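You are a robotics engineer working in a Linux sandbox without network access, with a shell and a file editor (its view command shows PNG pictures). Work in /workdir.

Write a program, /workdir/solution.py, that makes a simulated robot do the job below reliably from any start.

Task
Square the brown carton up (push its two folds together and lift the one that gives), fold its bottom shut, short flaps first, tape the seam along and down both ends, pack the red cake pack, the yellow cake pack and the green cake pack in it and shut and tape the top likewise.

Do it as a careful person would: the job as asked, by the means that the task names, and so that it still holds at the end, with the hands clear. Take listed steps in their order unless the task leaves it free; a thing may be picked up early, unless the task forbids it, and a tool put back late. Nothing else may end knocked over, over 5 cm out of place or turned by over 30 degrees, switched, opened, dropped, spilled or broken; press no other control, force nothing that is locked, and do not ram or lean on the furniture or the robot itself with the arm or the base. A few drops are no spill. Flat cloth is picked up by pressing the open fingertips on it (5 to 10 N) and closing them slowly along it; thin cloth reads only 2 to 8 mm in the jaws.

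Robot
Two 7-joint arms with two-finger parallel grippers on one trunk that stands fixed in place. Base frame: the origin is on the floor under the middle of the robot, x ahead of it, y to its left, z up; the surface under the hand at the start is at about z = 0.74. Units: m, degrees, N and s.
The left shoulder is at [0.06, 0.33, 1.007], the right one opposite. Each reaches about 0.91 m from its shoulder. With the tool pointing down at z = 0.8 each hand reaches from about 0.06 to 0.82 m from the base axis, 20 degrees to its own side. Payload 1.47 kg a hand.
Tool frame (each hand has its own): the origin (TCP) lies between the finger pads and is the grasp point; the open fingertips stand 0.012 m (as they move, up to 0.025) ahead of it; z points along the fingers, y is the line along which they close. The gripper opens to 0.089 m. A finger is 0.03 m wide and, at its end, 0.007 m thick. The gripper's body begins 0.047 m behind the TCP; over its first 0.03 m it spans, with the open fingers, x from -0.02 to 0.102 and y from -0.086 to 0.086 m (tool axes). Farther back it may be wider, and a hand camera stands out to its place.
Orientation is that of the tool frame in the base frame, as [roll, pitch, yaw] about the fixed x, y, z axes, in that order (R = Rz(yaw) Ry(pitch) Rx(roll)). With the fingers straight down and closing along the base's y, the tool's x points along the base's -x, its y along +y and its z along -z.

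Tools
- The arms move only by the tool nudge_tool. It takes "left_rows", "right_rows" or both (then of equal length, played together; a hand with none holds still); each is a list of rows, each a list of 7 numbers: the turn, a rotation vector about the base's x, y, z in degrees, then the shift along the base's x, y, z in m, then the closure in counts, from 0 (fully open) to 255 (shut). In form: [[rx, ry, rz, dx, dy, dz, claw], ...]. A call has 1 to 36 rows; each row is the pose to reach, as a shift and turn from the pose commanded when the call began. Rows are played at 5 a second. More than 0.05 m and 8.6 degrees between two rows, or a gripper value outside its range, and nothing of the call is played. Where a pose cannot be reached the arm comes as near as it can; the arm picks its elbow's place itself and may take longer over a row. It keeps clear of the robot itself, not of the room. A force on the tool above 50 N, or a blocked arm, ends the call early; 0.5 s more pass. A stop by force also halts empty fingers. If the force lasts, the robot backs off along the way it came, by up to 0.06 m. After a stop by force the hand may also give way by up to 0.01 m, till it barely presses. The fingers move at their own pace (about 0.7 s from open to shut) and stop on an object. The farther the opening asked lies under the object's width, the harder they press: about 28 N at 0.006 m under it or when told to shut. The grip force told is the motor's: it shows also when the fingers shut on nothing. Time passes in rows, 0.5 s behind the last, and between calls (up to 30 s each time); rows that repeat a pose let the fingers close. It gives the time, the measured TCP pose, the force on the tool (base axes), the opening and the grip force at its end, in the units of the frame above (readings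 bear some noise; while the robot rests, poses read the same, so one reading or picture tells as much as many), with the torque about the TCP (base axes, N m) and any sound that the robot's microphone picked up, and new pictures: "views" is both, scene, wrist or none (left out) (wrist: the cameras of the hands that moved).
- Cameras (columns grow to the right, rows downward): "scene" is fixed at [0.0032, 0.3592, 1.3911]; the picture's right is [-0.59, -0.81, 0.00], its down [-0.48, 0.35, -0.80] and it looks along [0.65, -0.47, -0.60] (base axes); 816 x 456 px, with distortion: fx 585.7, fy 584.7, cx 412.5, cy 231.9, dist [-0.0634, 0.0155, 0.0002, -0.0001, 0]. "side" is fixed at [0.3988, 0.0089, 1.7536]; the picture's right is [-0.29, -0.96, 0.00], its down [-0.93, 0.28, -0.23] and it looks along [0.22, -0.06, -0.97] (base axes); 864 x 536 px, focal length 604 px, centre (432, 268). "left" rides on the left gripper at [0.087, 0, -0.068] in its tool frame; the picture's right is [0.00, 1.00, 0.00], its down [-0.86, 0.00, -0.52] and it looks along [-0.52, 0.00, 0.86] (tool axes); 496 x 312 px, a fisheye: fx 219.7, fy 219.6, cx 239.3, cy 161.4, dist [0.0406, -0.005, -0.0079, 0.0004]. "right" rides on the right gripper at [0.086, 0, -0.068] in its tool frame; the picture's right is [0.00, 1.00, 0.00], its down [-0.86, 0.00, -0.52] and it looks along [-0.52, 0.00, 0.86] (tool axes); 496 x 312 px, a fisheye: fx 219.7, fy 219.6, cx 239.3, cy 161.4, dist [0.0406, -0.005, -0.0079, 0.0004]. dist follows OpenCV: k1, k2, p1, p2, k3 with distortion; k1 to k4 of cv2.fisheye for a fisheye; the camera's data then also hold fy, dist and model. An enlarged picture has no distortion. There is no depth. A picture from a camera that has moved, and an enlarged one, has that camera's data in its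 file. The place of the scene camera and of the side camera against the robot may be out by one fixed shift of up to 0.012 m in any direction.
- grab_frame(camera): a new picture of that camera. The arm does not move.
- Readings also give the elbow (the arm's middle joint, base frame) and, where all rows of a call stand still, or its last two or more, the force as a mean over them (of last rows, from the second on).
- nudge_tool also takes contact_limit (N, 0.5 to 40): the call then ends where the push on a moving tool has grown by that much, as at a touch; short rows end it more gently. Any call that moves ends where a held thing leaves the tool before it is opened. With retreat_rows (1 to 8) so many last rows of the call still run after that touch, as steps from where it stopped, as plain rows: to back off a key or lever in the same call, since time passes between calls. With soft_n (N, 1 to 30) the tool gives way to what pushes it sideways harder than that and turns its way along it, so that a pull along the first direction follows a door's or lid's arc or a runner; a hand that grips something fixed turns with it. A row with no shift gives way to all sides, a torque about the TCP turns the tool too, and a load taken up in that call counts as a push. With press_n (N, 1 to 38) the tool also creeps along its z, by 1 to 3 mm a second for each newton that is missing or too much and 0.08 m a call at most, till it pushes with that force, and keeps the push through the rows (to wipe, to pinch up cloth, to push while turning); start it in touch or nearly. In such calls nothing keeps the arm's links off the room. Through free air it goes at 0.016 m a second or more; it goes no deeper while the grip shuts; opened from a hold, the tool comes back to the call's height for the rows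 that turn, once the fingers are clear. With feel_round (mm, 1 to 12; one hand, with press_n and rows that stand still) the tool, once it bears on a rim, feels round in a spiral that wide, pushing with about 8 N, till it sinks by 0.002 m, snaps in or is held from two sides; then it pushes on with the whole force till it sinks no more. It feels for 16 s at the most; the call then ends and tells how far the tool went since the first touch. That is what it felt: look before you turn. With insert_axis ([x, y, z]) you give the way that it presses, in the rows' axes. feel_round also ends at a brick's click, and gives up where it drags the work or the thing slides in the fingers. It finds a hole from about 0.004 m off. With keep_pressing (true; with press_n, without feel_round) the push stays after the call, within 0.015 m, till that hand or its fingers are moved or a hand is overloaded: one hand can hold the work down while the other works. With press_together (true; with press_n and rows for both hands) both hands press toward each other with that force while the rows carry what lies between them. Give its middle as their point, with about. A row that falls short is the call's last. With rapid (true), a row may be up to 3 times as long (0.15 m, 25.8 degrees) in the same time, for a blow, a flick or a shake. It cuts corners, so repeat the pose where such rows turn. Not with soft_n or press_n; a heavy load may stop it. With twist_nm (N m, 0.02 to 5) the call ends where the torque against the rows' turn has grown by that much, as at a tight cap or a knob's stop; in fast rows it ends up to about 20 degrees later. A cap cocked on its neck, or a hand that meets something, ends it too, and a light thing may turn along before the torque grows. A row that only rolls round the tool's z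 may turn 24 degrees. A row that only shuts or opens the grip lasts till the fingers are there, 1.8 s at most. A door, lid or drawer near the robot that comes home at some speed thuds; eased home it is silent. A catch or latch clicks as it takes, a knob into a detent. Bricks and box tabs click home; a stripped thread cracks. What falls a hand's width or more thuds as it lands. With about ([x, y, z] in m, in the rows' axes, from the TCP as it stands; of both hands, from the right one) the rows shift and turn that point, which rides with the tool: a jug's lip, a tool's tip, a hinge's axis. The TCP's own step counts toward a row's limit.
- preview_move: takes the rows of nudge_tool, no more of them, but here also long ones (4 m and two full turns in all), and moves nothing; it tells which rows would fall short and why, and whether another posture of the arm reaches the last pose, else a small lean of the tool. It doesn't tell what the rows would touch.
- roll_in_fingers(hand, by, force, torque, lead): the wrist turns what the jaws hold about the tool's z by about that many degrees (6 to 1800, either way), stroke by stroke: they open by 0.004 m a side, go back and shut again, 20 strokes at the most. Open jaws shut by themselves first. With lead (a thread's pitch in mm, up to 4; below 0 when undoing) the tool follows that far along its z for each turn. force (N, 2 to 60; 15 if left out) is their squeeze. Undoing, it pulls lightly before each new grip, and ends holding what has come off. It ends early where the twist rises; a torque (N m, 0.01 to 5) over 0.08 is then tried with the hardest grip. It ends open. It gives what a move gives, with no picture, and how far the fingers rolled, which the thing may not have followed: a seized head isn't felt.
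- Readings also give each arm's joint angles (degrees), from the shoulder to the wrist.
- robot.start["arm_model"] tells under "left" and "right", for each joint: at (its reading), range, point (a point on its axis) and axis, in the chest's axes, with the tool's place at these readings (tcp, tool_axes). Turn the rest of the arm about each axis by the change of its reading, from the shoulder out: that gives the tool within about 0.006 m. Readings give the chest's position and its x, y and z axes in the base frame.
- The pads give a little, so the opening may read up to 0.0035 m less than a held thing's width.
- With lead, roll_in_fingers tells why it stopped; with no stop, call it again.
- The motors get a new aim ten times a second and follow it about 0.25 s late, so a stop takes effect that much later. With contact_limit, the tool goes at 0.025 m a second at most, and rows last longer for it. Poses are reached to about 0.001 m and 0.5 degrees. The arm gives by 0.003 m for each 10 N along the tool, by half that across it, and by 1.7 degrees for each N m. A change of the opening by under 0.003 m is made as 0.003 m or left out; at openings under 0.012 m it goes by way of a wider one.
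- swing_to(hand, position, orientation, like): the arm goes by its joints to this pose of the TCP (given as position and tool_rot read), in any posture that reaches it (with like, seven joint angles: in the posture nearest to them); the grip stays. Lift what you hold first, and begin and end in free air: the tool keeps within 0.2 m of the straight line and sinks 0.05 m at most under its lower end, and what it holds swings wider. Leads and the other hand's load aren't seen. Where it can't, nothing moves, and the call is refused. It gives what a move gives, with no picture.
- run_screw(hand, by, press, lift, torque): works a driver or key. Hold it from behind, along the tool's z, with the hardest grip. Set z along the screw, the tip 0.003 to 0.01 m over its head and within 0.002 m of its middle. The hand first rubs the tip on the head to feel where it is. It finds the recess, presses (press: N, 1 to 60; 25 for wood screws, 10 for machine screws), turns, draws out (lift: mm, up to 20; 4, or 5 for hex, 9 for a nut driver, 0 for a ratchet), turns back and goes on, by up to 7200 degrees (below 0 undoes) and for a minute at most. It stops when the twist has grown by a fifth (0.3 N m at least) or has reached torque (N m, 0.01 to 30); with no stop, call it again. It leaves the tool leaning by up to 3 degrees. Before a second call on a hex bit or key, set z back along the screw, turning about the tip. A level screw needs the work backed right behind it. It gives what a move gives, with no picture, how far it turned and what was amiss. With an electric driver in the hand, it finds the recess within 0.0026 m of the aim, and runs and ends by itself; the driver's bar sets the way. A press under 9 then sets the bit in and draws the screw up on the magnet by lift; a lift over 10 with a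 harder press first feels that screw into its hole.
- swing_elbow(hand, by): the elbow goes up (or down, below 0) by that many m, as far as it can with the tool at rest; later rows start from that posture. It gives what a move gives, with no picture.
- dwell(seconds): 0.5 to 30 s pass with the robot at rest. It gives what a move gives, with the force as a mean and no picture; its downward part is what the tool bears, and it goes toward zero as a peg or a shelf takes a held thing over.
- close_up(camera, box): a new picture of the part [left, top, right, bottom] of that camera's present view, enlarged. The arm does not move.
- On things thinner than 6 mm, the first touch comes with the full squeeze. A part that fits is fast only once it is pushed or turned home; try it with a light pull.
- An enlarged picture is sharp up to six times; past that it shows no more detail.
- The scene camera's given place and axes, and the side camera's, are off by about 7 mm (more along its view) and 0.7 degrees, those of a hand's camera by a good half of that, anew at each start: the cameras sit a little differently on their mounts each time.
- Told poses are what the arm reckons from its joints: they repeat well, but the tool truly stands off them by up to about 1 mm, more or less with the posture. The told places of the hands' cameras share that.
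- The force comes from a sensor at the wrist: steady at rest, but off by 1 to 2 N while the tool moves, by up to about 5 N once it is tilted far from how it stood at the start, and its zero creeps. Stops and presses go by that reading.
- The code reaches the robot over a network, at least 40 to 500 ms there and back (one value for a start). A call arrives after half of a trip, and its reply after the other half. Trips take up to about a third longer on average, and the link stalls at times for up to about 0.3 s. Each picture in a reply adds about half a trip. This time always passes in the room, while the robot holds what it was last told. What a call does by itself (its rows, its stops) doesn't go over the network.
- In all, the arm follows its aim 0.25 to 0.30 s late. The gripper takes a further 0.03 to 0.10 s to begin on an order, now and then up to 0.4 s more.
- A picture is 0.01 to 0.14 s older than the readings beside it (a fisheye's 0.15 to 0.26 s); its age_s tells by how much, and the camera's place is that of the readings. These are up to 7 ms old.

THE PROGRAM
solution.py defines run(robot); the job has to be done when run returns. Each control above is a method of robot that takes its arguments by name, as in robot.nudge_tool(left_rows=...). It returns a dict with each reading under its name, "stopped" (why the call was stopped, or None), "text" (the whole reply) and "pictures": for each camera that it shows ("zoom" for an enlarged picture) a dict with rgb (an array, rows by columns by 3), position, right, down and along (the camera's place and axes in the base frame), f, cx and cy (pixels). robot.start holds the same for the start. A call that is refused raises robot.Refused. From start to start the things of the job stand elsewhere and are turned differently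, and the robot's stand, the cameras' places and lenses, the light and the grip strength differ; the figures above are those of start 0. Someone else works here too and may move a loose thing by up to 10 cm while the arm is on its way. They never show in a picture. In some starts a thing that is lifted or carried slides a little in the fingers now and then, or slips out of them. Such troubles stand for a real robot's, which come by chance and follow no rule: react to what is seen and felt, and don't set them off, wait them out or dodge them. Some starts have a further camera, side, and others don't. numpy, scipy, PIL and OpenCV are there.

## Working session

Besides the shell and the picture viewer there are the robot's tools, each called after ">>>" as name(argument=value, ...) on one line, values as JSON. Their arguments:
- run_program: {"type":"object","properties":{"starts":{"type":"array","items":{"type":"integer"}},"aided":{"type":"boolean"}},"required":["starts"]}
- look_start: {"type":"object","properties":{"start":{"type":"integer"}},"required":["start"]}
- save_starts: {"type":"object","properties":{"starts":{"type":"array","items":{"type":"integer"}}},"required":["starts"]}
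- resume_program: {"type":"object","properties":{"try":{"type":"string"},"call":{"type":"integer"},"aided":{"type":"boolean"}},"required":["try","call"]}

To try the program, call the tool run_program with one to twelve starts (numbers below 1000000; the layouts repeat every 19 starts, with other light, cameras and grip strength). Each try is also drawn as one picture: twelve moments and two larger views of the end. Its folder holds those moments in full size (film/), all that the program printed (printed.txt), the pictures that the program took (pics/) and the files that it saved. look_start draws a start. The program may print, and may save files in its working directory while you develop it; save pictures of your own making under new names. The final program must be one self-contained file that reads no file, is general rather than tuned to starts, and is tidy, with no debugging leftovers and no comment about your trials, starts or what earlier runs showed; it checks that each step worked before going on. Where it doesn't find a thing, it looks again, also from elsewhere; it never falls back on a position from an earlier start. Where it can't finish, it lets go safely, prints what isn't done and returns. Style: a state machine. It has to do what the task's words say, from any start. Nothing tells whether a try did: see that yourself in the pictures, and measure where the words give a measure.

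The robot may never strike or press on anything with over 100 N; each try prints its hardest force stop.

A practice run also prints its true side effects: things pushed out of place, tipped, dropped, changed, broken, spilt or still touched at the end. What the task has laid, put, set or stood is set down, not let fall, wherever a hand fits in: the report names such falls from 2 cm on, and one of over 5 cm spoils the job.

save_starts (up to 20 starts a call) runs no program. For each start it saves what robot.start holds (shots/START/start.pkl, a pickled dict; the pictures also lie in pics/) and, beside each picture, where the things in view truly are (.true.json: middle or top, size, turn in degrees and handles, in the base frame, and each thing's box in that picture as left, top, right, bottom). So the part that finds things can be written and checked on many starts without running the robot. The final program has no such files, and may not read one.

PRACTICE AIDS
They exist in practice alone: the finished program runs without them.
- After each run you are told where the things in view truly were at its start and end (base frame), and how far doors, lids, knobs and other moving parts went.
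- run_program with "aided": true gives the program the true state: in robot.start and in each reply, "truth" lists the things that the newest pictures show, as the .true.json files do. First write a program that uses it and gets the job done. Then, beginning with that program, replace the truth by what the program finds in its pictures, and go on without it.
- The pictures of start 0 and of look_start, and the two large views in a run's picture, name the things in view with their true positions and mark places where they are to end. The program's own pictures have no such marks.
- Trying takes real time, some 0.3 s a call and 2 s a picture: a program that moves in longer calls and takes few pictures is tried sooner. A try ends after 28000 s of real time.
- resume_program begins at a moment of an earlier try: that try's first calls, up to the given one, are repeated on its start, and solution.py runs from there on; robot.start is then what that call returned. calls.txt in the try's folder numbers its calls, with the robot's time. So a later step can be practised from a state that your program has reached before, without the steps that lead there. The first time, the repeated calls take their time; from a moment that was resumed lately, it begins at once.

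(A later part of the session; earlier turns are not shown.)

>>> run_program(starts=[266,267,268,269,270,271,272,273,274,275,276,277], aided=true)

```text
start 266: the program ran to its end; ended at 1194 s after 600 calls; force stops 0; side effects: order sesame was dropped, not set down; picture: runs/071_start266/film.png
truly, at the start (base frame, m): red cake pack middle [0.583, 0.136, 0.759], turned -107.0 degrees; brown carton inside top [0.547, -0.15, 0.823], turned -117.0 degrees; yellow cake pack middle [0.624, 0.28, 0.759], turned -2.0 degrees; green cake pack middle [0.728, 0.133, 0.759], turned 178.0 degrees; brown carton left bottom flap middle [0.521, -0.108, 0.748], turned to 0.0 degrees (shut 90.0, open 0.0); brown carton front bottom flap middle [0.506, -0.128, 0.742], turned to 0.0 degrees (shut 90.0, open 0.0); brown carton back bottom flap middle [0.433, -0.271, 0.751], turned to 0.0 degrees (shut 90.0, open 0.0); brown carton left wall middle [0.594, -0.145, 0.748], turned to 2.0 degrees (shut 90.0, open 0.0); brown carton right bottom flap middle [0.425, -0.295, 0.745], turned to -0.0 degrees (shut 90.0, open 0.0); brown carton back wall middle [0.51, -0.31, 0.751], turned to 178.0 degrees (shut 90.0, open 0.0); brown carton right wall middle [0.498, -0.332, 0.745], turned to 2.0 degrees (shut 90.0, open 0.0); brown carton left top flap middle [0.668, -0.183, 0.748], turned to 0.0 degrees (shut 90.0, open 0.0); brown carton front top flap middle [0.66, -0.207, 0.742], turned to 0.0 degrees (shut 90.0, open 0.0); brown carton back top flap middle [0.587, -0.349, 0.751], turned to 0.0 degrees (shut 90.0, open 0.0); brown carton right top flap middle [0.572, -0.37, 0.745], turned to -0.0 degrees (shut 90.0, open 0.0)
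truly, at the end (base frame, m): brown carton middle [0.578, -0.108, 0.787], turned -68.0 degrees; red cake pack middle [0.471, -0.112, 0.81], turned 45.0 degrees; brown carton inside top [0.502, -0.138, 0.748], turned -68.0 degrees; yellow cake pack middle [0.624, 0.28, 0.759], turned -2.0 degrees; green cake pack middle [0.728, 0.133, 0.759], turned 178.0 degrees; brown carton right top flap middle [0.542, -0.238, 0.87], turned to -0.0 degrees (shut 90.0, open 0.0); brown carton left top flap middle [0.462, -0.039, 0.87], turned to -0.2 degrees (shut 90.0, open 0.0); brown carton front top flap middle [0.593, -0.101, 0.87], turned to -24.2 degrees (shut 90.0, open 0.0); brown carton back top flap middle [0.411, -0.176, 0.87], turned to -24.3 degrees (shut 90.0, open 0.0); brown carton right wall middle [0.541, -0.238, 0.787], turned to 89.5 degrees (shut 90.0, open 0.0); brown carton left wall middle [0.462, -0.039, 0.787], turned to 89.5 degrees (shut 90.0, open 0.0); brown carton back wall middle [0.426, -0.169, 0.787], turned to 90.5 degrees (shut 90.0, open 0.0); brown carton right bottom flap middle [0.526, -0.2, 0.746], turned to 89.9 degrees (shut 90.0, open 0.0); brown carton front bottom flap middle [0.54, -0.123, 0.742], turned to 90.2 degrees (shut 90.0, open 0.0); brown carton back bottom flap middle [0.464, -0.154, 0.742], turned to 90.2 degrees (shut 90.0, open 0.0); brown carton left bottom flap middle [0.478, -0.077, 0.746], turned to 89.9 degrees (shut 90.0, open 0.0)
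truly, parts that move: brown carton left bottom flap turns from 90 (shut) to 0 (open) degrees: 0 at the start, 0 to 125 on the way, 89.9 at the end; brown carton front bottom flap turns from 90 (shut) to 0 (open) degrees: 0 at the start, 0 to 90.3 on the way, 90.2 at the end; brown carton back bottom flap turns from 90 (shut) to 0 (open) degrees: 0 at the start, 0 to 90.3 on the way, 90.2 at the end; brown carton left wall turns from 90 (shut) to 0 (open) degrees: 2 at the start, 2 to 135 on the way, 89.5 at the end; brown carton right bottom flap turns from 90 (shut) to 0 (open) degrees: -0 at the start, -0 to 120.5 on the way, 89.9 at the end; brown carton back wall turns from 90 (shut) to 0 (open) degrees: 178 at the start, 45 to 178 on the way, 90.5 at the end; brown carton right wall turns from 90 (shut) to 0 (open) degrees: 2 at the start, 2 to 135 on the way, 89.5 at the end; brown carton left top flap turns from 90 (shut) to 0 (open) degrees: 0 at the start, -0.2 to 0 on the way, -0.2 at the end

start 267: the program ran to its end; ended at 1285 s after 589 calls; force stops 0; side effects: none; picture: runs/071_start267/film.png
truly, at the start (base frame, m): brown carton middle [0.53, -0.092, 0.742], turned -103.0 degrees; red cake pack middle [0.536, 0.259, 0.759], turned -130.0 degrees; brown carton inside top [0.492, -0.083, 0.823], turned -103.0 degrees; yellow cake pack middle [0.485, 0.116, 0.759], turned -160.0 degrees; green cake pack middle [0.713, 0.077, 0.759], turned -153.0 degrees; brown carton back bottom flap middle [0.41, -0.228, 0.751], turned to 0.0 degrees (shut 90.0, open 0.0); brown carton back wall middle [0.494, -0.248, 0.751], turned to 178.0 degrees (shut 90.0, open 0.0); brown carton right bottom flap middle [0.408, -0.253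, 0.745], turned to -0.0 degrees (shut 90.0, open 0.0); brown carton front bottom flap middle [0.446, -0.072, 0.742], turned to 0.0 degrees (shut 90.0, open 0.0); brown carton left bottom flap middle [0.456, -0.049, 0.748], turned to 0.0 degrees (shut 90.0, open 0.0); brown carton right wall middle [0.488, -0.272, 0.745], turned to 2.0 degrees (shut 90.0, open 0.0); brown carton left wall middle [0.536, -0.068, 0.748], turned to 2.0 degrees (shut 90.0, open 0.0); brown carton back top flap middle [0.578, -0.267, 0.751], turned to 0.0 degrees (shut 90.0, open 0.0); brown carton right top flap middle [0.568, -0.291, 0.745], turned to -0.0 degrees (shut 90.0, open 0.0); brown carton left top flap middle [0.616, -0.087, 0.748], turned to 0.0 degrees (shut 90.0, open 0.0); brown carton front top flap middle [0.614, -0.112, 0.742], turned to 0.0 degrees (shut 90.0, open 0.0)
truly, at the end (base frame, m): brown carton middle [0.569, -0.1, 0.787], turned -68.0 degrees; red cake pack middle [0.459, -0.088, 0.805], turned 23.0 degrees; brown carton inside top [0.493, -0.13, 0.748], turned -68.0 degrees; yellow cake pack middle [0.483, 0.118, 0.759], turned -158.0 degrees; green cake pack middle [0.713, 0.077, 0.759], turned -153.0 degrees; brown carton right top flap middle [0.534, -0.232, 0.87], turned to -0.0 degrees (shut 90.0, open 0.0); brown carton left top flap middle [0.455, -0.034, 0.87], turned to 0.0 degrees (shut 90.0, open 0.0); brown carton front top flap middle [0.585, -0.094, 0.87], turned to -24.4 degrees (shut 90.0, open 0.0); brown carton back top flap middle [0.404, -0.173, 0.87], turned to -24.8 degrees (shut 90.0, open 0.0); brown carton right wall middle [0.534, -0.232, 0.787], turned to 87.7 degrees (shut 90.0, open 0.0); brown carton left wall middle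 [0.455, -0.034, 0.787], turned to 87.7 degrees (shut 90.0, open 0.0); brown carton back wall middle [0.42, -0.166, 0.787], turned to 92.3 degrees (shut 90.0, open 0.0); brown carton right bottom flap middle [0.518, -0.195, 0.746], turned to 89.9 degrees (shut 90.0, open 0.0); brown carton front bottom flap middle [0.531, -0.115, 0.742], turned to 90.2 degrees (shut 90.0, open 0.0); brown carton back bottom flap middle [0.457, -0.151, 0.742], turned to 90.2 degrees (shut 90.0, open 0.0); brown carton left bottom flap middle [0.471, -0.071, 0.746], turned to 89.9 degrees (shut 90.0, open 0.0)
truly, parts that move: brown carton back bottom flap turns from 90 (shut) to 0 (open) degrees: 0 at the start, 0 to 90.3 on the way, 90.2 at the end; brown carton back wall turns from 90 (shut) to 0 (open) degrees: 178 at the start, 45 to 178 on the way, 92.3 at the end; brown carton right bottom flap turns from 90 (shut) to 0 (open) degrees: -0 at the start, -0 to 121.1 on the way, 89.9 at the end; brown carton front bottom flap turns from 90 (shut) to 0 (open) degrees: 0 at the start, 0 to 90.3 on the way, 90.2 at the end; brown carton left bottom flap turns from 90 (shut) to 0 (open) degrees: 0 at the start, 0 to 121.3 on the way, 89.9 at the end; brown carton right wall turns from 90 (shut) to 0 (open) degrees: 2 at the start, 2 to 135 on the way, 87.7 at the end; brown carton left wall turns from 90 (shut) to 0 (open) degrees: 2 at the start, 2 to 135 on the way, 87.7 at the end; brown carton back top flap turns from 90 (shut) to 0 (open) degrees: 0 at the start, -49.4 to 3.5 on the way, -24.8 at the end

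start 268: the program ran to its end; ended at 1949 s after 1006 calls; force stops 1, the hardest at 107 N; side effects: none; picture: runs/071_start268/film.png
truly, at the start (base frame, m): brown carton middle [0.546, -0.002, 0.742], turned -95.0 degrees; red cake pack middle [0.411, 0.177, 0.759], turned -67.0 degrees; brown carton inside top [0.507, 0.001, 0.823], turned -95.0 degrees; yellow cake pack middle [0.543, 0.265, 0.759], turned -52.0 degrees; green cake pack middle [0.768, 0.278, 0.759], turned -2.0 degrees; brown carton left bottom flap middle [0.466, 0.03, 0.748], turned to 0.0 degrees (shut 90.0, open 0.0); brown carton left wall middle [0.548, 0.023, 0.748], turned to 2.0 degrees (shut 90.0, open 0.0); brown carton front bottom flap middle [0.46, 0.005, 0.742], turned to 0.0 degrees (shut 90.0, open 0.0); brown carton back wall middle [0.533, -0.162, 0.751], turned to 178.0 degrees (shut 90.0, open 0.0); brown carton back bottom flap middle [0.447, -0.154, 0.751], turned to 0.0 degrees (shut 90.0, open 0.0); brown carton left top flap middle [0.63, 0.016, 0.748], turned to 0.0 degrees (shut 90.0, open 0.0); brown carton front top flap middle [0.632, -0.01, 0.742], turned to 0.0 degrees (shut 90.0, open 0.0); brown carton back top flap middle [0.619, -0.169, 0.751], turned to 0.0 degrees (shut 90.0, open 0.0); leaflet middle [0.829, -0.02, 0.873], turned -109.0 degrees
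truly, at the end (base frame, m): brown carton middle [0.526, -0.178, 0.787], turned -66.0 degrees; red cake pack middle [0.483, -0.284, 0.766], turned -154.0 degrees; brown carton inside top [0.451, -0.211, 0.748], turned -66.0 degrees; yellow cake pack middle [0.583, -0.078, 0.759], turned -62.0 degrees; green cake pack middle [0.768, 0.278, 0.759], turned -2.0 degrees; brown carton right top flap middle [0.495, -0.312, 0.87], turned to 0.0 degrees (shut 90.0, open 0.0); brown carton front top flap middle [0.536, -0.174, 0.872], turned to -16.1 degrees (shut 90.0, open 0.0); brown carton back top flap middle [0.361, -0.257, 0.869], turned to -27.8 degrees (shut 90.0, open 0.0); brown carton left top flap middle [0.41, -0.117, 0.87], turned to 1.2 degrees (shut 90.0, open 0.0); brown carton right wall middle [0.495, -0.312, 0.787], turned to 87.6 degrees (shut 90.0, open 0.0); brown carton back wall middle [0.379, -0.249, 0.787], turned to 92.4 degrees (shut 90.0, open 0.0); brown carton right bottom flap middle [0.478, -0.275, 0.745], turned to 89.7 degrees (shut 90.0, open 0.0); brown carton front bottom flap middle [0.489, -0.194, 0.742], turned to 90.0 degrees (shut 90.0, open 0.0); blue tape gun middle [0.6, -0.46, 0.769], turned -17.0 degrees; brown carton left wall middle [0.409, -0.116, 0.787], turned to 87.6 degrees (shut 90.0, open 0.0); brown carton back bottom flap middle [0.416, -0.233, 0.742], turned to 90.0 degrees (shut 90.0, open 0.0)
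truly, parts that move: brown carton left bottom flap turns from 90 (shut) to 0 (open) degrees: 0 at the start, 0 to 121.3 on the way, 89.7 at the end; brown carton left wall turns from 90 (shut) to 0 (open) degrees: 2 at the start, 2 to 135 on the way, 87.6 at the end; brown carton front bottom flap turns from 90 (shut) to 0 (open) degrees: 0 at the start, 0 to 90.3 on the way, 90 at the end; brown carton back wall turns from 90 (shut) to 0 (open) degrees: 178 at the start, 45 to 178 on the way, 92.4 at the end; brown carton back bottom flap turns from 90 (shut) to 0 (open) degrees: 0 at the start, 0 to 90.3 on the way, 90 at the end; brown carton left top flap turns from 90 (shut) to 0 (open) degrees: 0 at the start, 0 to 1.3 on the way, 1.2 at the end; brown carton front top flap turns from 90 (shut) to 0 (open) degrees: 0 at the start, -37.7 to 3.4 on the way, -16.1 at the end; brown carton back top flap turns from 90 (shut) to 0 (open) degrees: 0 at the start, -54.6 to 2.7 on the way, -27.8 at the end

start 269: the program ran to its end; ended at 2113 s after 1074 calls; force stops 0; side effects: order walnut was dropped, not set down; order bean was dropped, not set down; picture: runs/071_start269/film.png
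truly, at the start (base frame, m): brown carton middle [0.478, -0.176, 0.742], turned -103.0 degrees; red cake pack middle [0.702, -0.104, 0.759], turned -126.0 degrees; brown carton inside top [0.439, -0.167, 0.823], turned -103.0 degrees; yellow cake pack middle [0.441, 0.086, 0.759], turned -161.0 degrees; green cake pack middle [0.712, 0.081, 0.759], turned -76.0 degrees; brown carton back wall middle [0.441, -0.331, 0.751], turned to 178.0 degrees (shut 90.0, open 0.0); brown carton back top flap middle [0.525, -0.351, 0.751], turned to 0.0 degrees (shut 90.0, open 0.0); brown carton right wall middle [0.435, -0.356, 0.745], turned to 2.0 degrees (shut 90.0, open 0.0); brown carton right top flap middle [0.515, -0.375, 0.745], turned to -0.0 degrees (shut 90.0, open 0.0); brown carton back bottom flap middle [0.357, -0.311, 0.751], turned to 0.0 degrees (shut 90.0, open 0.0); brown carton right bottom flap middle [0.355, -0.337, 0.745], turned to -0.0 degrees (shut 90.0, open 0.0); brown carton left wall middle [0.483, -0.151, 0.748], turned to 2.0 degrees (shut 90.0, open 0.0); brown carton front top flap middle [0.562, -0.196, 0.742], turned to 0.0 degrees (shut 90.0, open 0.0); brown carton left top flap middle [0.564, -0.17, 0.748], turned to 0.0 degrees (shut 90.0, open 0.0); brown carton front bottom flap middle [0.394, -0.156, 0.742], turned to 0.0 degrees (shut 90.0, open 0.0); brown carton left bottom flap middle [0.403, -0.132, 0.748], turned to 0.0 degrees (shut 90.0, open 0.0)
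truly, at the end (base frame, m): brown carton middle [0.575, -0.106, 0.787], turned -74.0 degrees; red cake pack middle [0.52, -0.201, 0.766], turned -162.0 degrees; brown carton inside top [0.496, -0.128, 0.748], turned -74.0 degrees; yellow cake pack middle [0.467, -0.058, 0.766], turned 17.0 degrees; green cake pack middle [0.477, -0.144, 0.809], turned -140.0 degrees; brown carton left top flap middle [0.467, -0.027, 0.87], turned to 0.0 degrees (shut 90.0, open 0.0); brown carton right top flap middle [0.526, -0.232, 0.87], turned to 0.0 degrees (shut 90.0, open 0.0); brown carton front top flap middle [0.591, -0.101, 0.87], turned to -24.1 degrees (shut 90.0, open 0.0); brown carton back top flap middle [0.402, -0.158, 0.87], turned to -25.0 degrees (shut 90.0, open 0.0); brown carton left wall middle [0.467, -0.027, 0.787], turned to 88.7 degrees (shut 90.0, open 0.0); brown carton right wall middle [0.526, -0.233, 0.787], turned to 88.7 degrees (shut 90.0, open 0.0); brown carton back wall middle [0.419, -0.154, 0.787], turned to 91.3 degrees (shut 90.0, open 0.0); brown carton left bottom flap middle [0.479, -0.066, 0.746], turned to 89.7 degrees (shut 90.0, open 0.0); brown carton right bottom flap middle [0.514, -0.194, 0.746], turned to 89.7 degrees (shut 90.0, open 0.0); brown carton front bottom flap middle [0.536, -0.117, 0.742], turned to 90.0 degrees (shut 90.0, open 0.0); brown carton back bottom flap middle [0.458, -0.143, 0.742], turned to 90.0 degrees (shut 90.0, open 0.0)
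truly, parts that move: brown carton back wall turns from 90 (shut) to 0 (open) degrees: 178 at the start, 45 to 178 on the way, 91.3 at the end; brown carton back top flap turns from 90 (shut) to 0 (open) degrees: 0 at the start, -50 to 2.4 on the way, -25 at the end; brown carton right wall turns from 90 (shut) to 0 (open) degrees: 2 at the start, 2 to 135 on the way, 88.7 at the end; brown carton right top flap turns from 90 (shut) to 0 (open) degrees: -0 at the start, -0 to -0 on the way, 0 at the end; brown carton back bottom flap turns from 90 (shut) to 0 (open) degrees: 0 at the start, 0 to 90.3 on the way, 90 at the end; brown carton right bottom flap turns from 90 (shut) to 0 (open) degrees: -0 at the start, -0 to 119.9 on the way, 89.7 at the end; brown carton left wall turns from 90 (shut) to 0 (open) degrees: 2 at the start, 2 to 135 on the way, 88.7 at the end; brown carton front top flap turns from 90 (shut) to 0 (open) degrees: 0 at the start, -48.3 to 4.2 on the way, -24.1 at the end

start 270: the program ran to its end; ended at 1328 s after 599 calls; force stops 0; side effects: none; picture: runs/071_start270/film.png
truly, at the start (base frame, m): brown carton middle [0.571, -0.102, 0.742], turned -77.0 degrees; red cake pack middle [0.478, 0.113, 0.759], turned 86.0 degrees; brown carton inside top [0.533, -0.111, 0.823], turned -77.0 degrees; yellow cake pack middle [0.572, 0.182, 0.759], turned -105.0 degrees; green cake pack middle [0.756, 0.143, 0.759], turned -121.0 degrees; brown carton back bottom flap middle [0.523, -0.277, 0.751], turned to 0.0 degrees (shut 90.0, open 0.0); brown carton back wall middle [0.607, -0.258, 0.751], turned to 178.0 degrees (shut 90.0, open 0.0); brown carton front bottom flap middle [0.487, -0.122, 0.742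], turned to 0.0 degrees (shut 90.0, open 0.0); brown carton left bottom flap middle [0.485, -0.096, 0.748], turned to 0.0 degrees (shut 90.0, open 0.0); brown carton left wall middle [0.565, -0.078, 0.748], turned to 2.0 degrees (shut 90.0, open 0.0); brown carton back top flap middle [0.691, -0.238, 0.751], turned to 0.0 degrees (shut 90.0, open 0.0); brown carton front top flap middle [0.655, -0.082, 0.742], turned to 0.0 degrees (shut 90.0, open 0.0); brown carton left top flap middle [0.646, -0.059, 0.748], turned to 0.0 degrees (shut 90.0, open 0.0); blue tape gun middle [0.753, -0.495, 0.769], turned 19.0 degrees
truly, at the end (base frame, m): brown carton middle [0.618, -0.104, 0.787], turned -72.0 degrees; red cake pack middle [0.575, 0.228, 0.797], turned 74.0 degrees; brown carton inside top [0.54, -0.129, 0.748], turned -72.0 degrees; yellow cake pack middle [0.572, 0.182, 0.759], turned -106.0 degrees; green cake pack middle [0.756, 0.143, 0.759], turned -121.0 degrees; brown carton right top flap middle [0.573, -0.231, 0.87], turned to 0.0 degrees (shut 90.0, open 0.0); brown carton back top flap middle [0.447, -0.16, 0.87], turned to -23.3 degrees (shut 90.0, open 0.0); brown carton front top flap middle [0.633, -0.099, 0.87], turned to -23.2 degrees (shut 90.0, open 0.0); brown carton left top flap middle [0.507, -0.028, 0.87], turned to -0.0 degrees (shut 90.0, open 0.0); brown carton right wall middle [0.573, -0.231, 0.787], turned to 89.8 degrees (shut 90.0, open 0.0); brown carton back wall middle [0.462, -0.155, 0.787], turned to 90.2 degrees (shut 90.0, open 0.0); brown carton right bottom flap middle [0.56, -0.193, 0.746], turned to 89.9 degrees (shut 90.0, open 0.0); brown carton left wall middle [0.507, -0.028, 0.787], turned to 89.8 degrees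 (shut 90.0, open 0.0); brown carton back bottom flap middle [0.501, -0.142, 0.742], turned to 90.2 degrees (shut 90.0, open 0.0); brown carton front bottom flap middle [0.579, -0.117, 0.742], turned to 90.2 degrees (shut 90.0, open 0.0); brown carton left bottom flap middle [0.52, -0.066, 0.746], turned to 89.9 degrees (shut 90.0, open 0.0)
truly, parts that move: brown carton back bottom flap turns from 90 (shut) to 0 (open) degrees: 0 at the start, 0 to 90.3 on the way, 90.2 at the end; brown carton back wall turns from 90 (shut) to 0 (open) degrees: 178 at the start, 45 to 178 on the way, 90.2 at the end; brown carton front bottom flap turns from 90 (shut) to 0 (open) degrees: 0 at the start, 0 to 90.3 on the way, 90.2 at the end; brown carton left bottom flap turns from 90 (shut) to 0 (open) degrees: 0 at the start, 0 to 123.4 on the way, 89.9 at the end; brown carton left wall turns from 90 (shut) to 0 (open) degrees: 2 at the start, 2 to 135 on the way, 89.8 at the end; brown carton back top flap turns from 90 (shut) to 0 (open) degrees: 0 at the start, -46.4 to 2.8 on the way, -23.3 at the end; brown carton front top flap turns from 90 (shut) to 0 (open) degrees: 0 at the start, -46.1 to 13.6 on the way, -23.2 at the end; brown carton left top flap turns from 90 (shut) to 0 (open) degrees: 0 at the start, 0 to 0 on the way, -0 at the end

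start 271: the program ran to its end; ended at 1826 s after 914 calls; force stops 0; side effects: order bean was dropped, not set down; picture: runs/071_start271/film.png
truly, at the start (base frame, m): brown carton middle [0.473, -0.106, 0.742], turned -49.0 degrees; red cake pack middle [0.358, 0.261, 0.759], turned 76.0 degrees; brown carton inside top [0.443, -0.132, 0.823], turned -49.0 degrees; yellow cake pack middle [0.488, 0.196, 0.759], turned -111.0 degrees; green cake pack middle [0.647, 0.263, 0.759], turned 25.0 degrees; brown carton left wall middle [0.456, -0.087, 0.748], turned to 2.0 degrees (shut 90.0, open 0.0); brown carton left top flap middle [0.518, -0.032, 0.748], turned to 0.0 degrees (shut 90.0, open 0.0); brown carton front top flap middle [0.538, -0.049, 0.742], turned to 0.0 degrees (shut 90.0, open 0.0); brown carton left bottom flap middle [0.394, -0.141, 0.748], turned to 0.0 degrees (shut 90.0, open 0.0); brown carton front bottom flap middle [0.408, -0.162, 0.742], turned to 0.0 degrees (shut 90.0, open 0.0); brown carton back wall middle [0.578, -0.226, 0.751], turned to 178.0 degrees (shut 90.0, open 0.0); brown carton back top flap middle [0.643, -0.169, 0.751], turned to 0.0 degrees (shut 90.0, open 0.0); brown carton back bottom flap middle [0.513, -0.283, 0.751], turned to 0.0 degrees (shut 90.0, open 0.0); brown carton right bottom flap middle [0.532, -0.299, 0.745], turned to -0.0 degrees (shut 90.0, open 0.0); leaflet middle [0.862, -0.031, 0.873], turned -93.0 degrees
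truly, at the end (base frame, m): brown carton middle [0.581, -0.106, 0.787], turned -74.0 degrees; red cake pack middle [0.527, -0.204, 0.766], turned 18.0 degrees; brown carton inside top [0.503, -0.129, 0.748], turned -74.0 degrees; yellow cake pack middle [0.48, -0.057, 0.766], turned -162.0 degrees; green cake pack middle [0.51, -0.125, 0.774], turned 26.0 degrees; brown carton right top flap middle [0.533, -0.233, 0.87], turned to 0.0 degrees (shut 90.0, open 0.0); brown carton back top flap middle [0.407, -0.161, 0.869], turned to -27.1 degrees (shut 90.0, open 0.0); brown carton left top flap middle [0.473, -0.028, 0.87], turned to -0.0 degrees (shut 90.0, open 0.0); brown carton front top flap middle [0.594, -0.102, 0.871], turned to -19.3 degrees (shut 90.0, open 0.0); brown carton right wall middle [0.533, -0.233, 0.787], turned to 88.5 degrees (shut 90.0, open 0.0); brown carton back wall middle [0.425, -0.156, 0.787], turned to 91.5 degrees (shut 90.0, open 0.0); brown carton left wall middle [0.473, -0.028, 0.787], turned to 88.5 degrees (shut 90.0, open 0.0); brown carton right bottom flap middle [0.521, -0.195, 0.746], turned to 89.8 degrees (shut 90.0, open 0.0); brown carton back bottom flap middle [0.464, -0.144, 0.742], turned to 90.1 degrees (shut 90.0, open 0.0); brown carton front bottom flap middle [0.542, -0.117, 0.742], turned to 90.1 degrees (shut 90.0, open 0.0); brown carton left bottom flap middle [0.485, -0.067, 0.746], turned to 89.8 degrees (shut 90.0, open 0.0)
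truly, parts that move: brown carton left wall turns from 90 (shut) to 0 (open) degrees: 2 at the start, 2 to 135 on the way, 88.5 at the end; brown carton left top flap turns from 90 (shut) to 0 (open) degrees: 0 at the start, 0 to 0 on the way, -0 at the end; brown carton front top flap turns from 90 (shut) to 0 (open) degrees: 0 at the start, -40 to 8.8 on the way, -19.3 at the end; brown carton left bottom flap turns from 90 (shut) to 0 (open) degrees: 0 at the start, 0 to 123.3 on the way, 89.8 at the end; brown carton front bottom flap turns from 90 (shut) to 0 (open) degrees: 0 at the start, 0 to 90.3 on the way, 90.1 at the end; brown carton back wall turns from 90 (shut) to 0 (open) degrees: 178 at the start, 45 to 178 on the way, 91.5 at the end; brown carton back top flap turns from 90 (shut) to 0 (open) degrees: 0 at the start, -53 to 3.6 on the way, -27.1 at the end; brown carton back bottom flap turns from 90 (shut) to 0 (open) degrees: 0 at the start, 0 to 90.3 on the way, 90.1 at the end

start 272: the program ran to its end; ended at 2503 s after 1147 calls; force stops 0; side effects: order sesame was dropped, not set down; picture: runs/071_start272/film.png
truly, at the start (base frame, m): brown carton middle [0.6, -0.111, 0.742], turned -108.0 degrees; red cake pack middle [0.495, 0.092, 0.759], turned 39.0 degrees; brown carton inside top [0.562, -0.099, 0.823], turned -108.0 degrees; yellow cake pack middle [0.634, 0.156, 0.759], turned -106.0 degrees; green cake pack middle [0.749, 0.103, 0.759], turned -96.0 degrees; brown carton back wall middle [0.549, -0.263, 0.751], turned to 178.0 degrees (shut 90.0, open 0.0); brown carton right wall middle [0.541, -0.287, 0.745], turned to 2.0 degrees (shut 90.0, open 0.0); brown carton back bottom flap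 middle [0.467, -0.236, 0.751], turned to 0.0 degrees (shut 90.0, open 0.0); brown carton back top flap middle [0.631, -0.29, 0.751], turned to 0.0 degrees (shut 90.0, open 0.0); brown carton right bottom flap middle [0.463, -0.261, 0.745], turned to -0.0 degrees (shut 90.0, open 0.0); brown carton right top flap middle [0.62, -0.313, 0.745], turned to -0.0 degrees (shut 90.0, open 0.0); brown carton left wall middle [0.607, -0.087, 0.748], turned to 2.0 degrees (shut 90.0, open 0.0); brown carton front bottom flap middle [0.518, -0.084, 0.742], turned to 0.0 degrees (shut 90.0, open 0.0); brown carton front top flap middle [0.682, -0.138, 0.742], turned to 0.0 degrees (shut 90.0, open 0.0); brown carton left bottom flap middle [0.529, -0.061, 0.748], turned to 0.0 degrees (shut 90.0, open 0.0); brown carton left top flap middle [0.686, -0.113, 0.748], turned to 0.0 degrees (shut 90.0, open 0.0)
truly, at the end (base frame, m): brown carton middle [0.62, -0.147, 0.787], turned -73.0 degrees; red cake pack middle [0.537, -0.209, 0.766], turned -106.0 degrees; brown carton inside top [0.542, -0.171, 0.748], turned -73.0 degrees; yellow cake pack middle [0.523, -0.152, 0.804], turned 17.0 degrees; green cake pack middle [0.591, 0.125, 0.759], turned -29.0 degrees; brown carton left top flap middle [0.51, -0.07, 0.87], turned to -1.0 degrees (shut 90.0, open 0.0); brown carton left wall middle [0.51, -0.071, 0.787], turned to 89.1 degrees (shut 90.0, open 0.0); brown carton front top flap middle [0.635, -0.142, 0.87], turned to -23.3 degrees (shut 90.0, open 0.0); brown carton left bottom flap middle [0.523, -0.109, 0.745], turned to 89.7 degrees (shut 90.0, open 0.0); brown carton back top flap middle [0.449, -0.203, 0.87], turned to -23.3 degrees (shut 90.0, open 0.0); brown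 carton front bottom flap middle [0.581, -0.159, 0.742], turned to 90.0 degrees (shut 90.0, open 0.0); brown carton back wall middle [0.464, -0.198, 0.787], turned to 90.9 degrees (shut 90.0, open 0.0); brown carton back bottom flap middle [0.503, -0.186, 0.742], turned to 90.0 degrees (shut 90.0, open 0.0); brown carton right top flap middle [0.574, -0.274, 0.87], turned to -0.2 degrees (shut 90.0, open 0.0); brown carton right bottom flap middle [0.561, -0.236, 0.745], turned to 89.7 degrees (shut 90.0, open 0.0)
truly, parts that move: brown carton back wall turns from 90 (shut) to 0 (open) degrees: 178 at the start, 45 to 178 on the way, 90.9 at the end; brown carton right wall turns from 90 (shut) to 0 (open) degrees: 2 at the start, 2 to 135 on the way, 89.1 at the end; brown carton back bottom flap turns from 90 (shut) to 0 (open) degrees: 0 at the start, 0 to 90.3 on the way, 90 at the end; brown carton back top flap turns from 90 (shut) to 0 (open) degrees: 0 at the start, -47.3 to 2.7 on the way, -23.3 at the end; brown carton right bottom flap turns from 90 (shut) to 0 (open) degrees: -0 at the start, -0 to 120 on the way, 89.7 at the end; brown carton right top flap turns from 90 (shut) to 0 (open) degrees: -0 at the start, -0.2 to -0 on the way, -0.2 at the end; brown carton left wall turns from 90 (shut) to 0 (open) degrees: 2 at the start, 2 to 135 on the way, 89.1 at the end; brown carton front bottom flap turns from 90 (shut) to 0 (open) degrees: 0 at the start, 0 to 90.3 on the way, 90 at the end

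start 273: the program ran to its end; ended at 1617 s after 826 calls; force stops 0; side effects: none; picture: runs/071_start273/film.png
truly, at the start (base frame, m): red cake pack middle [0.493, 0.194, 0.759], turned -112.0 degrees; brown carton inside top [0.572, -0.078, 0.823], turned -104.0 degrees; yellow cake pack middle [0.662, 0.262, 0.759], turned 179.0 degrees; green cake pack middle [0.697, 0.181, 0.759], turned 174.0 degrees; brown carton back bottom flap middle [0.487, -0.221, 0.751], turned to 0.0 degrees (shut 90.0, open 0.0); brown carton right bottom flap middle [0.485, -0.247, 0.745], turned to -0.0 degrees (shut 90.0, open 0.0); brown carton front bottom flap middle [0.527, -0.066, 0.742], turned to 0.0 degrees (shut 90.0, open 0.0); brown carton left bottom flap middle [0.537, -0.043, 0.748], turned to 0.0 degrees (shut 90.0, open 0.0); brown carton back wall middle [0.571, -0.243, 0.751], turned to 178.0 degrees (shut 90.0, open 0.0); brown carton right wall middle [0.565, -0.267, 0.745], turned to 2.0 degrees (shut 90.0, open 0.0); brown carton left wall middle [0.617, -0.063, 0.748], turned to 2.0 degrees (shut 90.0, open 0.0); brown carton back top flap middle [0.655, -0.264, 0.751], turned to 0.0 degrees (shut 90.0, open 0.0); brown carton right top flap middle [0.645, -0.287, 0.745], turned to -0.0 degrees (shut 90.0, open 0.0); brown carton front top flap middle [0.694, -0.109, 0.742], turned to 0.0 degrees (shut 90.0, open 0.0); brown carton left top flap middle [0.697, -0.084, 0.748], turned to 0.0 degrees (shut 90.0, open 0.0)
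truly, at the end (base frame, m): brown carton middle [0.627, -0.1, 0.787], turned -71.0 degrees; red cake pack middle [0.578, -0.2, 0.766], turned -159.0 degrees; brown carton inside top [0.55, -0.126, 0.748], turned -71.0 degrees; yellow cake pack middle [0.525, -0.056, 0.766], turned 21.0 degrees; green cake pack middle [0.546, -0.151, 0.793], turned 60.0 degrees; brown carton left top flap middle [0.516, -0.028, 0.87], turned to -0.0 degrees (shut 90.0, open 0.0); brown carton right top flap middle [0.586, -0.23, 0.87], turned to 0.0 degrees (shut 90.0, open 0.0); brown carton back top flap middle [0.456, -0.164, 0.869], turned to -27.2 degrees (shut 90.0, open 0.0); brown carton front top flap middle [0.639, -0.095, 0.872], turned to -18.7 degrees (shut 90.0, open 0.0); brown carton left wall middle [0.516, -0.028, 0.787], turned to 88.2 degrees (shut 90.0, open 0.0); brown carton right wall middle [0.585, -0.23, 0.787], turned to 88.2 degrees (shut 90.0, open 0.0); brown carton back wall middle [0.474, -0.158, 0.787], turned to 91.8 degrees (shut 90.0, open 0.0); brown carton left bottom flap middle [0.53, -0.066, 0.745], turned to 89.7 degrees (shut 90.0, open 0.0); brown carton right bottom flap middle [0.571, -0.192, 0.745], turned to 89.7 degrees (shut 90.0, open 0.0); brown carton back bottom flap middle [0.513, -0.144, 0.742], turned to 90.0 degrees (shut 90.0, open 0.0); brown carton front bottom flap middle [0.589, -0.113, 0.742], turned to 90.0 degrees (shut 90.0, open 0.0)
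truly, parts that move: brown carton back bottom flap turns from 90 (shut) to 0 (open) degrees: 0 at the start, 0 to 90.3 on the way, 90 at the end; brown carton right bottom flap turns from 90 (shut) to 0 (open) degrees: -0 at the start, -0 to 121 on the way, 89.7 at the end; brown carton front bottom flap turns from 90 (shut) to 0 (open) degrees: 0 at the start, 0 to 90.3 on the way, 90 at the end; brown carton left bottom flap turns from 90 (shut) to 0 (open) degrees: 0 at the start, 0 to 122.4 on the way, 89.7 at the end; brown carton back wall turns from 90 (shut) to 0 (open) degrees: 178 at the start, 45 to 178 on the way, 91.8 at the end; brown carton right wall turns from 90 (shut) to 0 (open) degrees: 2 at the start, 2 to 135 on the way, 88.2 at the end; brown carton left wall turns from 90 (shut) to 0 (open) degrees: 2 at the start, 2 to 135 on the way, 88.2 at the end; brown carton back top flap turns from 90 (shut) to 0 (open) degrees: 0 at the start, -53.7 to 3.2 on the way, -27.2 at the end

start 274: the program ran to its end; ended at 2267 s after 1106 calls; force stops 0; side effects: order walnut was dropped, not set down; picture: runs/071_start274/film.png
truly, at the start (base frame, m): brown carton middle [0.46, -0.169, 0.742], turned -76.0 degrees; red cake pack middle [0.443, 0.039, 0.759], turned -107.0 degrees; brown carton inside top [0.422, -0.178, 0.823], turned -76.0 degrees; yellow cake pack middle [0.556, 0.036, 0.759], turned -109.0 degrees; green cake pack middle [0.781, 0.057, 0.759], turned -73.0 degrees; brown carton back wall middle [0.497, -0.324, 0.751], turned to 178.0 degrees (shut 90.0, open 0.0); brown carton back top flap middle [0.581, -0.304, 0.751], turned to 0.0 degrees (shut 90.0, open 0.0); brown carton right wall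 middle [0.503, -0.349, 0.745], turned to 2.0 degrees (shut 90.0, open 0.0); brown carton right top flap middle [0.584, -0.329, 0.745], turned to -0.0 degrees (shut 90.0, open 0.0); brown carton back bottom flap middle [0.414, -0.344, 0.751], turned to 0.0 degrees (shut 90.0, open 0.0); brown carton right bottom flap middle [0.423, -0.368, 0.745], turned to -0.0 degrees (shut 90.0, open 0.0); brown carton front top flap middle [0.544, -0.149, 0.742], turned to 0.0 degrees (shut 90.0, open 0.0); brown carton left wall middle [0.454, -0.144, 0.748], turned to 2.0 degrees (shut 90.0, open 0.0); brown carton left top flap middle [0.534, -0.125, 0.748], turned to 0.0 degrees (shut 90.0, open 0.0); brown carton front bottom flap middle [0.376, -0.189, 0.742], turned to 0.0 degrees (shut 90.0, open 0.0); brown carton left bottom flap middle [0.374, -0.164, 0.748], turned to 0.0 degrees (shut 90.0, open 0.0)
truly, at the end (base frame, m): brown carton middle [0.579, -0.105, 0.787], turned -72.0 degrees; red cake pack middle [0.527, -0.201, 0.766], turned -161.0 degrees; brown carton inside top [0.501, -0.13, 0.748], turned -72.0 degrees; yellow cake pack middle [0.489, -0.055, 0.766], turned -161.0 degrees; green cake pack middle [0.501, -0.13, 0.764], turned 19.0 degrees; brown carton left top flap middle [0.481, -0.068, 0.829], turned to 90.0 degrees (shut 90.0, open 0.0); brown carton right top flap middle [0.521, -0.194, 0.829], turned to 90.0 degrees (shut 90.0, open 0.0); brown carton left wall middle [0.468, -0.029, 0.787], turned to 89.0 degrees (shut 90.0, open 0.0); brown carton right wall middle [0.534, -0.233, 0.787], turned to 89.0 degrees (shut 90.0, open 0.0); brown carton back top flap middle [0.462, -0.145, 0.833], turned to 90.3 degrees (shut 90.0, open 0.0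); brown carton front top flap middle [0.54, -0.117, 0.833], turned to 90.3 degrees (shut 90.0, open 0.0); brown carton left bottom flap middle [0.481, -0.068, 0.745], turned to 89.7 degrees (shut 90.0, open 0.0); brown carton back wall middle [0.424, -0.157, 0.787], turned to 91.0 degrees (shut 90.0, open 0.0); brown carton back bottom flap middle [0.462, -0.145, 0.742], turned to 90.0 degrees (shut 90.0, open 0.0); brown carton front bottom flap middle [0.54, -0.117, 0.742], turned to 90.0 degrees (shut 90.0, open 0.0); leaflet middle [0.861, -0.254, 0.873], turned -91.0 degrees
truly, parts that move: brown carton back wall turns from 90 (shut) to 0 (open) degrees: 178 at the start, 45 to 178 on the way, 91 at the end; brown carton back top flap turns from 90 (shut) to 0 (open) degrees: 0 at the start, -44.3 to 90.3 on the way, 90.3 at the end; brown carton right wall turns from 90 (shut) to 0 (open) degrees: 2 at the start, 2 to 135 on the way, 89 at the end; brown carton right top flap turns from 90 (shut) to 0 (open) degrees: -0 at the start, -0 to 115 on the way, 90 at the end; brown carton back bottom flap turns from 90 (shut) to 0 (open) degrees: 0 at the start, 0 to 90.3 on the way, 90 at the end; brown carton right bottom flap turns from 90 (shut) to 0 (open) degrees: -0 at the start, -0 to 120.5 on the way, 89.7 at the end; brown carton front top flap turns from 90 (shut) to 0 (open) degrees: 0 at the start, -53.2 to 90.3 on the way, 90.3 at the end; brown carton left wall turns from 90 (shut) to 0 (open) degrees: 2 at the start, 2 to 135 on the way, 89 at the end

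start 275: the program ran to its end; ended at 1692 s after 875 calls; force stops 0; side effects: order bean was dropped, not set down; picture: runs/071_start275/film.png
truly, at the start (base frame, m): red cake pack middle [0.452, 0.172, 0.759], turned -117.0 degrees; brown carton inside top [0.651, -0.047, 0.823], turned -88.0 degrees; yellow cake pack middle [0.597, 0.147, 0.759], turned 83.0 degrees; green cake pack middle [0.678, 0.295, 0.759], turned 162.0 degrees; brown carton left bottom flap middle [0.607, -0.024, 0.748], turned to 0.0 degrees (shut 90.0, open 0.0); brown carton front bottom flap middle [0.604, -0.049, 0.742], turned to 0.0 degrees (shut 90.0, open 0.0); brown carton back bottom flap middle [0.61, -0.209, 0.751], turned to 0.0 degrees (shut 90.0, open 0.0); brown carton right bottom flap middle [0.615, -0.234, 0.745], turned to -0.0 degrees (shut 90.0, open 0.0)
truly, at the end (base frame, m): brown carton middle [0.579, -0.064, 0.787], turned -72.0 degrees; red cake pack middle [0.524, -0.164, 0.766], turned -161.0 degrees; brown carton inside top [0.501, -0.089, 0.748], turned -72.0 degrees; yellow cake pack middle [0.476, -0.018, 0.766], turned 19.0 degrees; green cake pack middle [0.482, -0.081, 0.798], turned -17.0 degrees; brown carton left top flap middle [0.469, 0.011, 0.87], turned to 0.2 degrees (shut 90.0, open 0.0); brown carton right top flap middle [0.534, -0.193, 0.87], turned to 0.0 degrees (shut 90.0, open 0.0); brown carton back top flap middle [0.406, -0.123, 0.869], turned to -26.9 degrees (shut 90.0, open 0.0); brown carton front top flap middle [0.591, -0.06, 0.872], turned to -18.6 degrees (shut 90.0, open 0.0); brown carton left wall middle [0.469, 0.011, 0.787], turned to 88.6 degrees (shut 90.0, open 0.0); brown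 carton right wall middle [0.533, -0.193, 0.787], turned to 88.6 degrees (shut 90.0, open 0.0); brown carton back wall middle [0.424, -0.117, 0.787], turned to 91.4 degrees (shut 90.0, open 0.0); brown carton left bottom flap middle [0.482, -0.027, 0.745], turned to 89.7 degrees (shut 90.0, open 0.0); brown carton back bottom flap middle [0.463, -0.105, 0.742], turned to 90.0 degrees (shut 90.0, open 0.0); brown carton front bottom flap middle [0.54, -0.077, 0.742], turned to 90.0 degrees (shut 90.0, open 0.0); brown carton right bottom flap middle [0.52, -0.154, 0.745], turned to 89.7 degrees (shut 90.0, open 0.0)
truly, parts that move: brown carton left bottom flap turns from 90 (shut) to 0 (open) degrees: 0 at the start, 0 to 123.2 on the way, 89.7 at the end; brown carton front bottom flap turns from 90 (shut) to 0 (open) degrees: 0 at the start, 0 to 90.3 on the way, 90 at the end; brown carton back bottom flap turns from 90 (shut) to 0 (open) degrees: 0 at the start, 0 to 90.3 on the way, 90 at the end; brown carton right bottom flap turns from 90 (shut) to 0 (open) degrees: -0 at the start, -0.1 to 120.6 on the way, 89.7 at the end; brown carton back wall turns from 90 (shut) to 0 (open) degrees: 178 at the start, 45 to 178 on the way, 91.4 at the end; brown carton right wall turns from 90 (shut) to 0 (open) degrees: 2 at the start, 2 to 135 on the way, 88.6 at the end; brown carton left wall turns from 90 (shut) to 0 (open) degrees: 2 at the start, 2 to 135 on the way, 88.6 at the end; brown carton back top flap turns from 90 (shut) to 0 (open) degrees: 0 at the start, -53.1 to 3.6 on the way, -26.9 at the end

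start 276: the program ran to its end; ended at 1654 s after 817 calls; force stops 0; side effects: order walnut was dropped, not set down; picture: runs/071_start276/film.png
truly, at the start (base frame, m): brown carton middle [0.495, -0.132, 0.742], turned -22.0 degrees; red cake pack middle [0.407, 0.19, 0.759], turned 179.0 degrees; brown carton inside top [0.48, -0.169, 0.823], turned -22.0 degrees; yellow cake pack middle [0.399, 0.062, 0.759], turned -86.0 degrees; green cake pack middle [0.648, 0.099, 0.759], turned 130.0 degrees; brown carton left bottom flap middle [0.441, -0.199, 0.748], turned to 0.0 degrees (shut 90.0, open 0.0); brown carton left wall middle [0.472, -0.123, 0.748], turned to 2.0 degrees (shut 90.0, open 0.0); brown carton front bottom flap middle [0.463, -0.212, 0.742], turned to 0.0 degrees (shut 90.0, open 0.0); brown carton left top flap middle [0.503, -0.047, 0.748], turned to 0.0 degrees (shut 90.0, open 0.0); brown carton front top flap middle [0.528, -0.052, 0.742], turned to 0.0 degrees (shut 90.0, open 0.0); brown carton back bottom flap middle [0.611, -0.273, 0.751], turned to 0.0 degrees (shut 90.0, open 0.0); brown carton back wall middle [0.643, -0.193, 0.751], turned to 178.0 degrees (shut 90.0, open 0.0); brown carton right bottom flap middle [0.635, -0.279, 0.745], turned to -0.0 degrees (shut 90.0, open 0.0); brown carton back top flap middle [0.676, -0.113, 0.751], turned to 0.0 degrees (shut 90.0, open 0.0)
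truly, at the end (base frame, m): brown carton middle [0.536, -0.138, 0.787], turned -66.0 degrees; red cake pack middle [0.49, -0.244, 0.766], turned -155.0 degrees; brown carton inside top [0.461, -0.171, 0.748], turned -66.0 degrees; yellow cake pack middle [0.602, 0.012, 0.787], turned 26.0 degrees; green cake pack middle [0.651, 0.102, 0.759], turned 132.0 degrees; brown carton front top flap middle [0.548, -0.132, 0.871], turned to -19.1 degrees (shut 90.0, open 0.0); brown carton right top flap middle [0.505, -0.27, 0.87], turned to 0.0 degrees (shut 90.0, open 0.0); brown carton back top flap middle [0.371, -0.215, 0.869], turned to -27.4 degrees (shut 90.0, open 0.0); brown carton left top flap middle [0.418, -0.076, 0.87], turned to 1.1 degrees (shut 90.0, open 0.0); brown carton right wall middle [0.505, -0.27, 0.787], turned to 88.8 degrees (shut 90.0, open 0.0); brown carton back wall middle [0.388, -0.207, 0.787], turned to 91.2 degrees (shut 90.0, open 0.0); brown carton left wall middle [0.418, -0.075, 0.787], turned to 88.8 degrees (shut 90.0, open 0.0); brown carton right bottom flap middle [0.488, -0.233, 0.746], turned to 89.8 degrees (shut 90.0, open 0.0); brown carton front bottom flap middle [0.499, -0.154, 0.742], turned to 90.1 degrees (shut 90.0, open 0.0); brown carton left bottom flap middle [0.435, -0.112, 0.746], turned to 89.8 degrees (shut 90.0, open 0.0); brown carton back bottom flap middle [0.425, -0.191, 0.742], turned to 90.1 degrees (shut 90.0, open 0.0)
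truly, parts that move: brown carton left bottom flap turns from 90 (shut) to 0 (open) degrees: 0 at the start, 0 to 125.1 on the way, 89.8 at the end; brown carton left wall turns from 90 (shut) to 0 (open) degrees: 2 at the start, 2 to 135 on the way, 88.8 at the end; brown carton front bottom flap turns from 90 (shut) to 0 (open) degrees: 0 at the start, 0 to 90.3 on the way, 90.1 at the end; brown carton left top flap turns from 90 (shut) to 0 (open) degrees: 0 at the start, 0 to 1.1 on the way, 1.1 at the end; brown carton front top flap turns from 90 (shut) to 0 (open) degrees: 0 at the start, -39.4 to 6.7 on the way, -19.1 at the end; brown carton back bottom flap turns from 90 (shut) to 0 (open) degrees: 0 at the start, 0 to 90.3 on the way, 90.1 at the end; brown carton back wall turns from 90 (shut) to 0 (open) degrees: 178 at the start, 45 to 178 on the way, 91.2 at the end; brown carton right bottom flap turns from 90 (shut) to 0 (open) degrees: -0 at the start, -0 to 118.1 on the way, 89.8 at the end

start 277: the program ran to its end; ended at 2600 s after 1192 calls; force stops 0; side effects: none; picture: runs/071_start277/film.png
truly, at the start (base frame, m): brown carton middle [0.516, -0.253, 0.742], turned -75.0 degrees; red cake pack middle [0.475, 0.22, 0.759], turned -20.0 degrees; brown carton inside top [0.478, -0.263, 0.823], turned -75.0 degrees; yellow cake pack middle [0.634, -0.013, 0.759], turned -73.0 degrees; green cake pack middle [0.425, -0.033, 0.759], turned -165.0 degrees; brown carton left bottom flap middle [0.43, -0.249, 0.748], turned to 0.0 degrees (shut 90.0, open 0.0); brown carton front bottom flap middle [0.433, -0.274, 0.742], turned to 0.0 degrees (shut 90.0, open 0.0); brown carton back bottom flap middle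 [0.473, -0.429, 0.751], turned to 0.0 degrees (shut 90.0, open 0.0); brown carton left wall middle [0.51, -0.228, 0.748], turned to 2.0 degrees (shut 90.0, open 0.0); brown carton back wall middle [0.556, -0.407, 0.751], turned to 178.0 degrees (shut 90.0, open 0.0); brown carton left top flap middle [0.59, -0.208, 0.748], turned to 0.0 degrees (shut 90.0, open 0.0); brown carton front top flap middle [0.6, -0.231, 0.742], turned to 0.0 degrees (shut 90.0, open 0.0); brown carton back top flap middle [0.64, -0.386, 0.751], turned to 0.0 degrees (shut 90.0, open 0.0)
truly, at the end (base frame, m): brown carton middle [0.58, -0.147, 0.787], turned -73.0 degrees; red cake pack middle [0.53, -0.244, 0.766], turned -162.0 degrees; brown carton inside top [0.502, -0.171, 0.748], turned -73.0 degrees; yellow cake pack middle [0.499, -0.158, 0.774], turned -162.0 degrees; green cake pack middle [0.564, 0.057, 0.759], turned -159.0 degrees; brown carton left top flap middle [0.471, -0.071, 0.87], turned to 1.2 degrees (shut 90.0, open 0.0); brown carton front top flap middle [0.596, -0.142, 0.87], turned to -25.0 degrees (shut 90.0, open 0.0); brown carton left wall middle [0.47, -0.07, 0.787], turned to 88.8 degrees (shut 90.0, open 0.0); brown carton left bottom flap middle [0.483, -0.109, 0.746], turned to 89.8 degrees (shut 90.0, open 0.0); brown carton back top flap middle [0.407, -0.203, 0.87], turned to -25.5 degrees (shut 90.0, open 0.0); brown carton front bottom flap middle [0.541, -0.159, 0.742], turned to 90.1 degrees (shut 90.0, open 0.0); brown carton back wall middle [0.424, -0.198, 0.787], turned to 91.2 degrees (shut 90.0, open 0.0); brown carton right top flap middle [0.534, -0.275, 0.87], turned to -1.5 degrees (shut 90.0, open 0.0); brown carton back bottom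 flap middle [0.463, -0.186, 0.742], turned to 90.1 degrees (shut 90.0, open 0.0); brown carton right bottom flap middle [0.521, -0.236, 0.746], turned to 89.8 degrees (shut 90.0, open 0.0); brown carton right wall middle [0.533, -0.274, 0.787], turned to 88.8 degrees (shut 90.0, open 0.0)
truly, parts that move: brown carton left bottom flap turns from 90 (shut) to 0 (open) degrees: 0 at the start, 0 to 122 on the way, 89.8 at the end; brown carton front bottom flap turns from 90 (shut) to 0 (open) degrees: 0 at the start, 0 to 90.3 on the way, 90.1 at the end; brown carton back bottom flap turns from 90 (shut) to 0 (open) degrees: 0 at the start, 0 to 90.3 on the way, 90.1 at the end; brown carton left wall turns from 90 (shut) to 0 (open) degrees: 2 at the start, 2 to 135 on the way, 88.8 at the end; brown carton back wall turns from 90 (shut) to 0 (open) degrees: 178 at the start, 45 to 178 on the way, 91.2 at the end; brown carton left top flap turns from 90 (shut) to 0 (open) degrees: 0 at the start, 0 to 1.5 on the way, 1.2 at the end; brown carton front top flap turns from 90 (shut) to 0 (open) degrees: 0 at the start, -48.7 to 5.4 on the way, -25 at the end; brown carton back top flap turns from 90 (shut) to 0 (open) degrees: 0 at the start, -49.9 to 3.7 on the way, -25.5 at the end
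```

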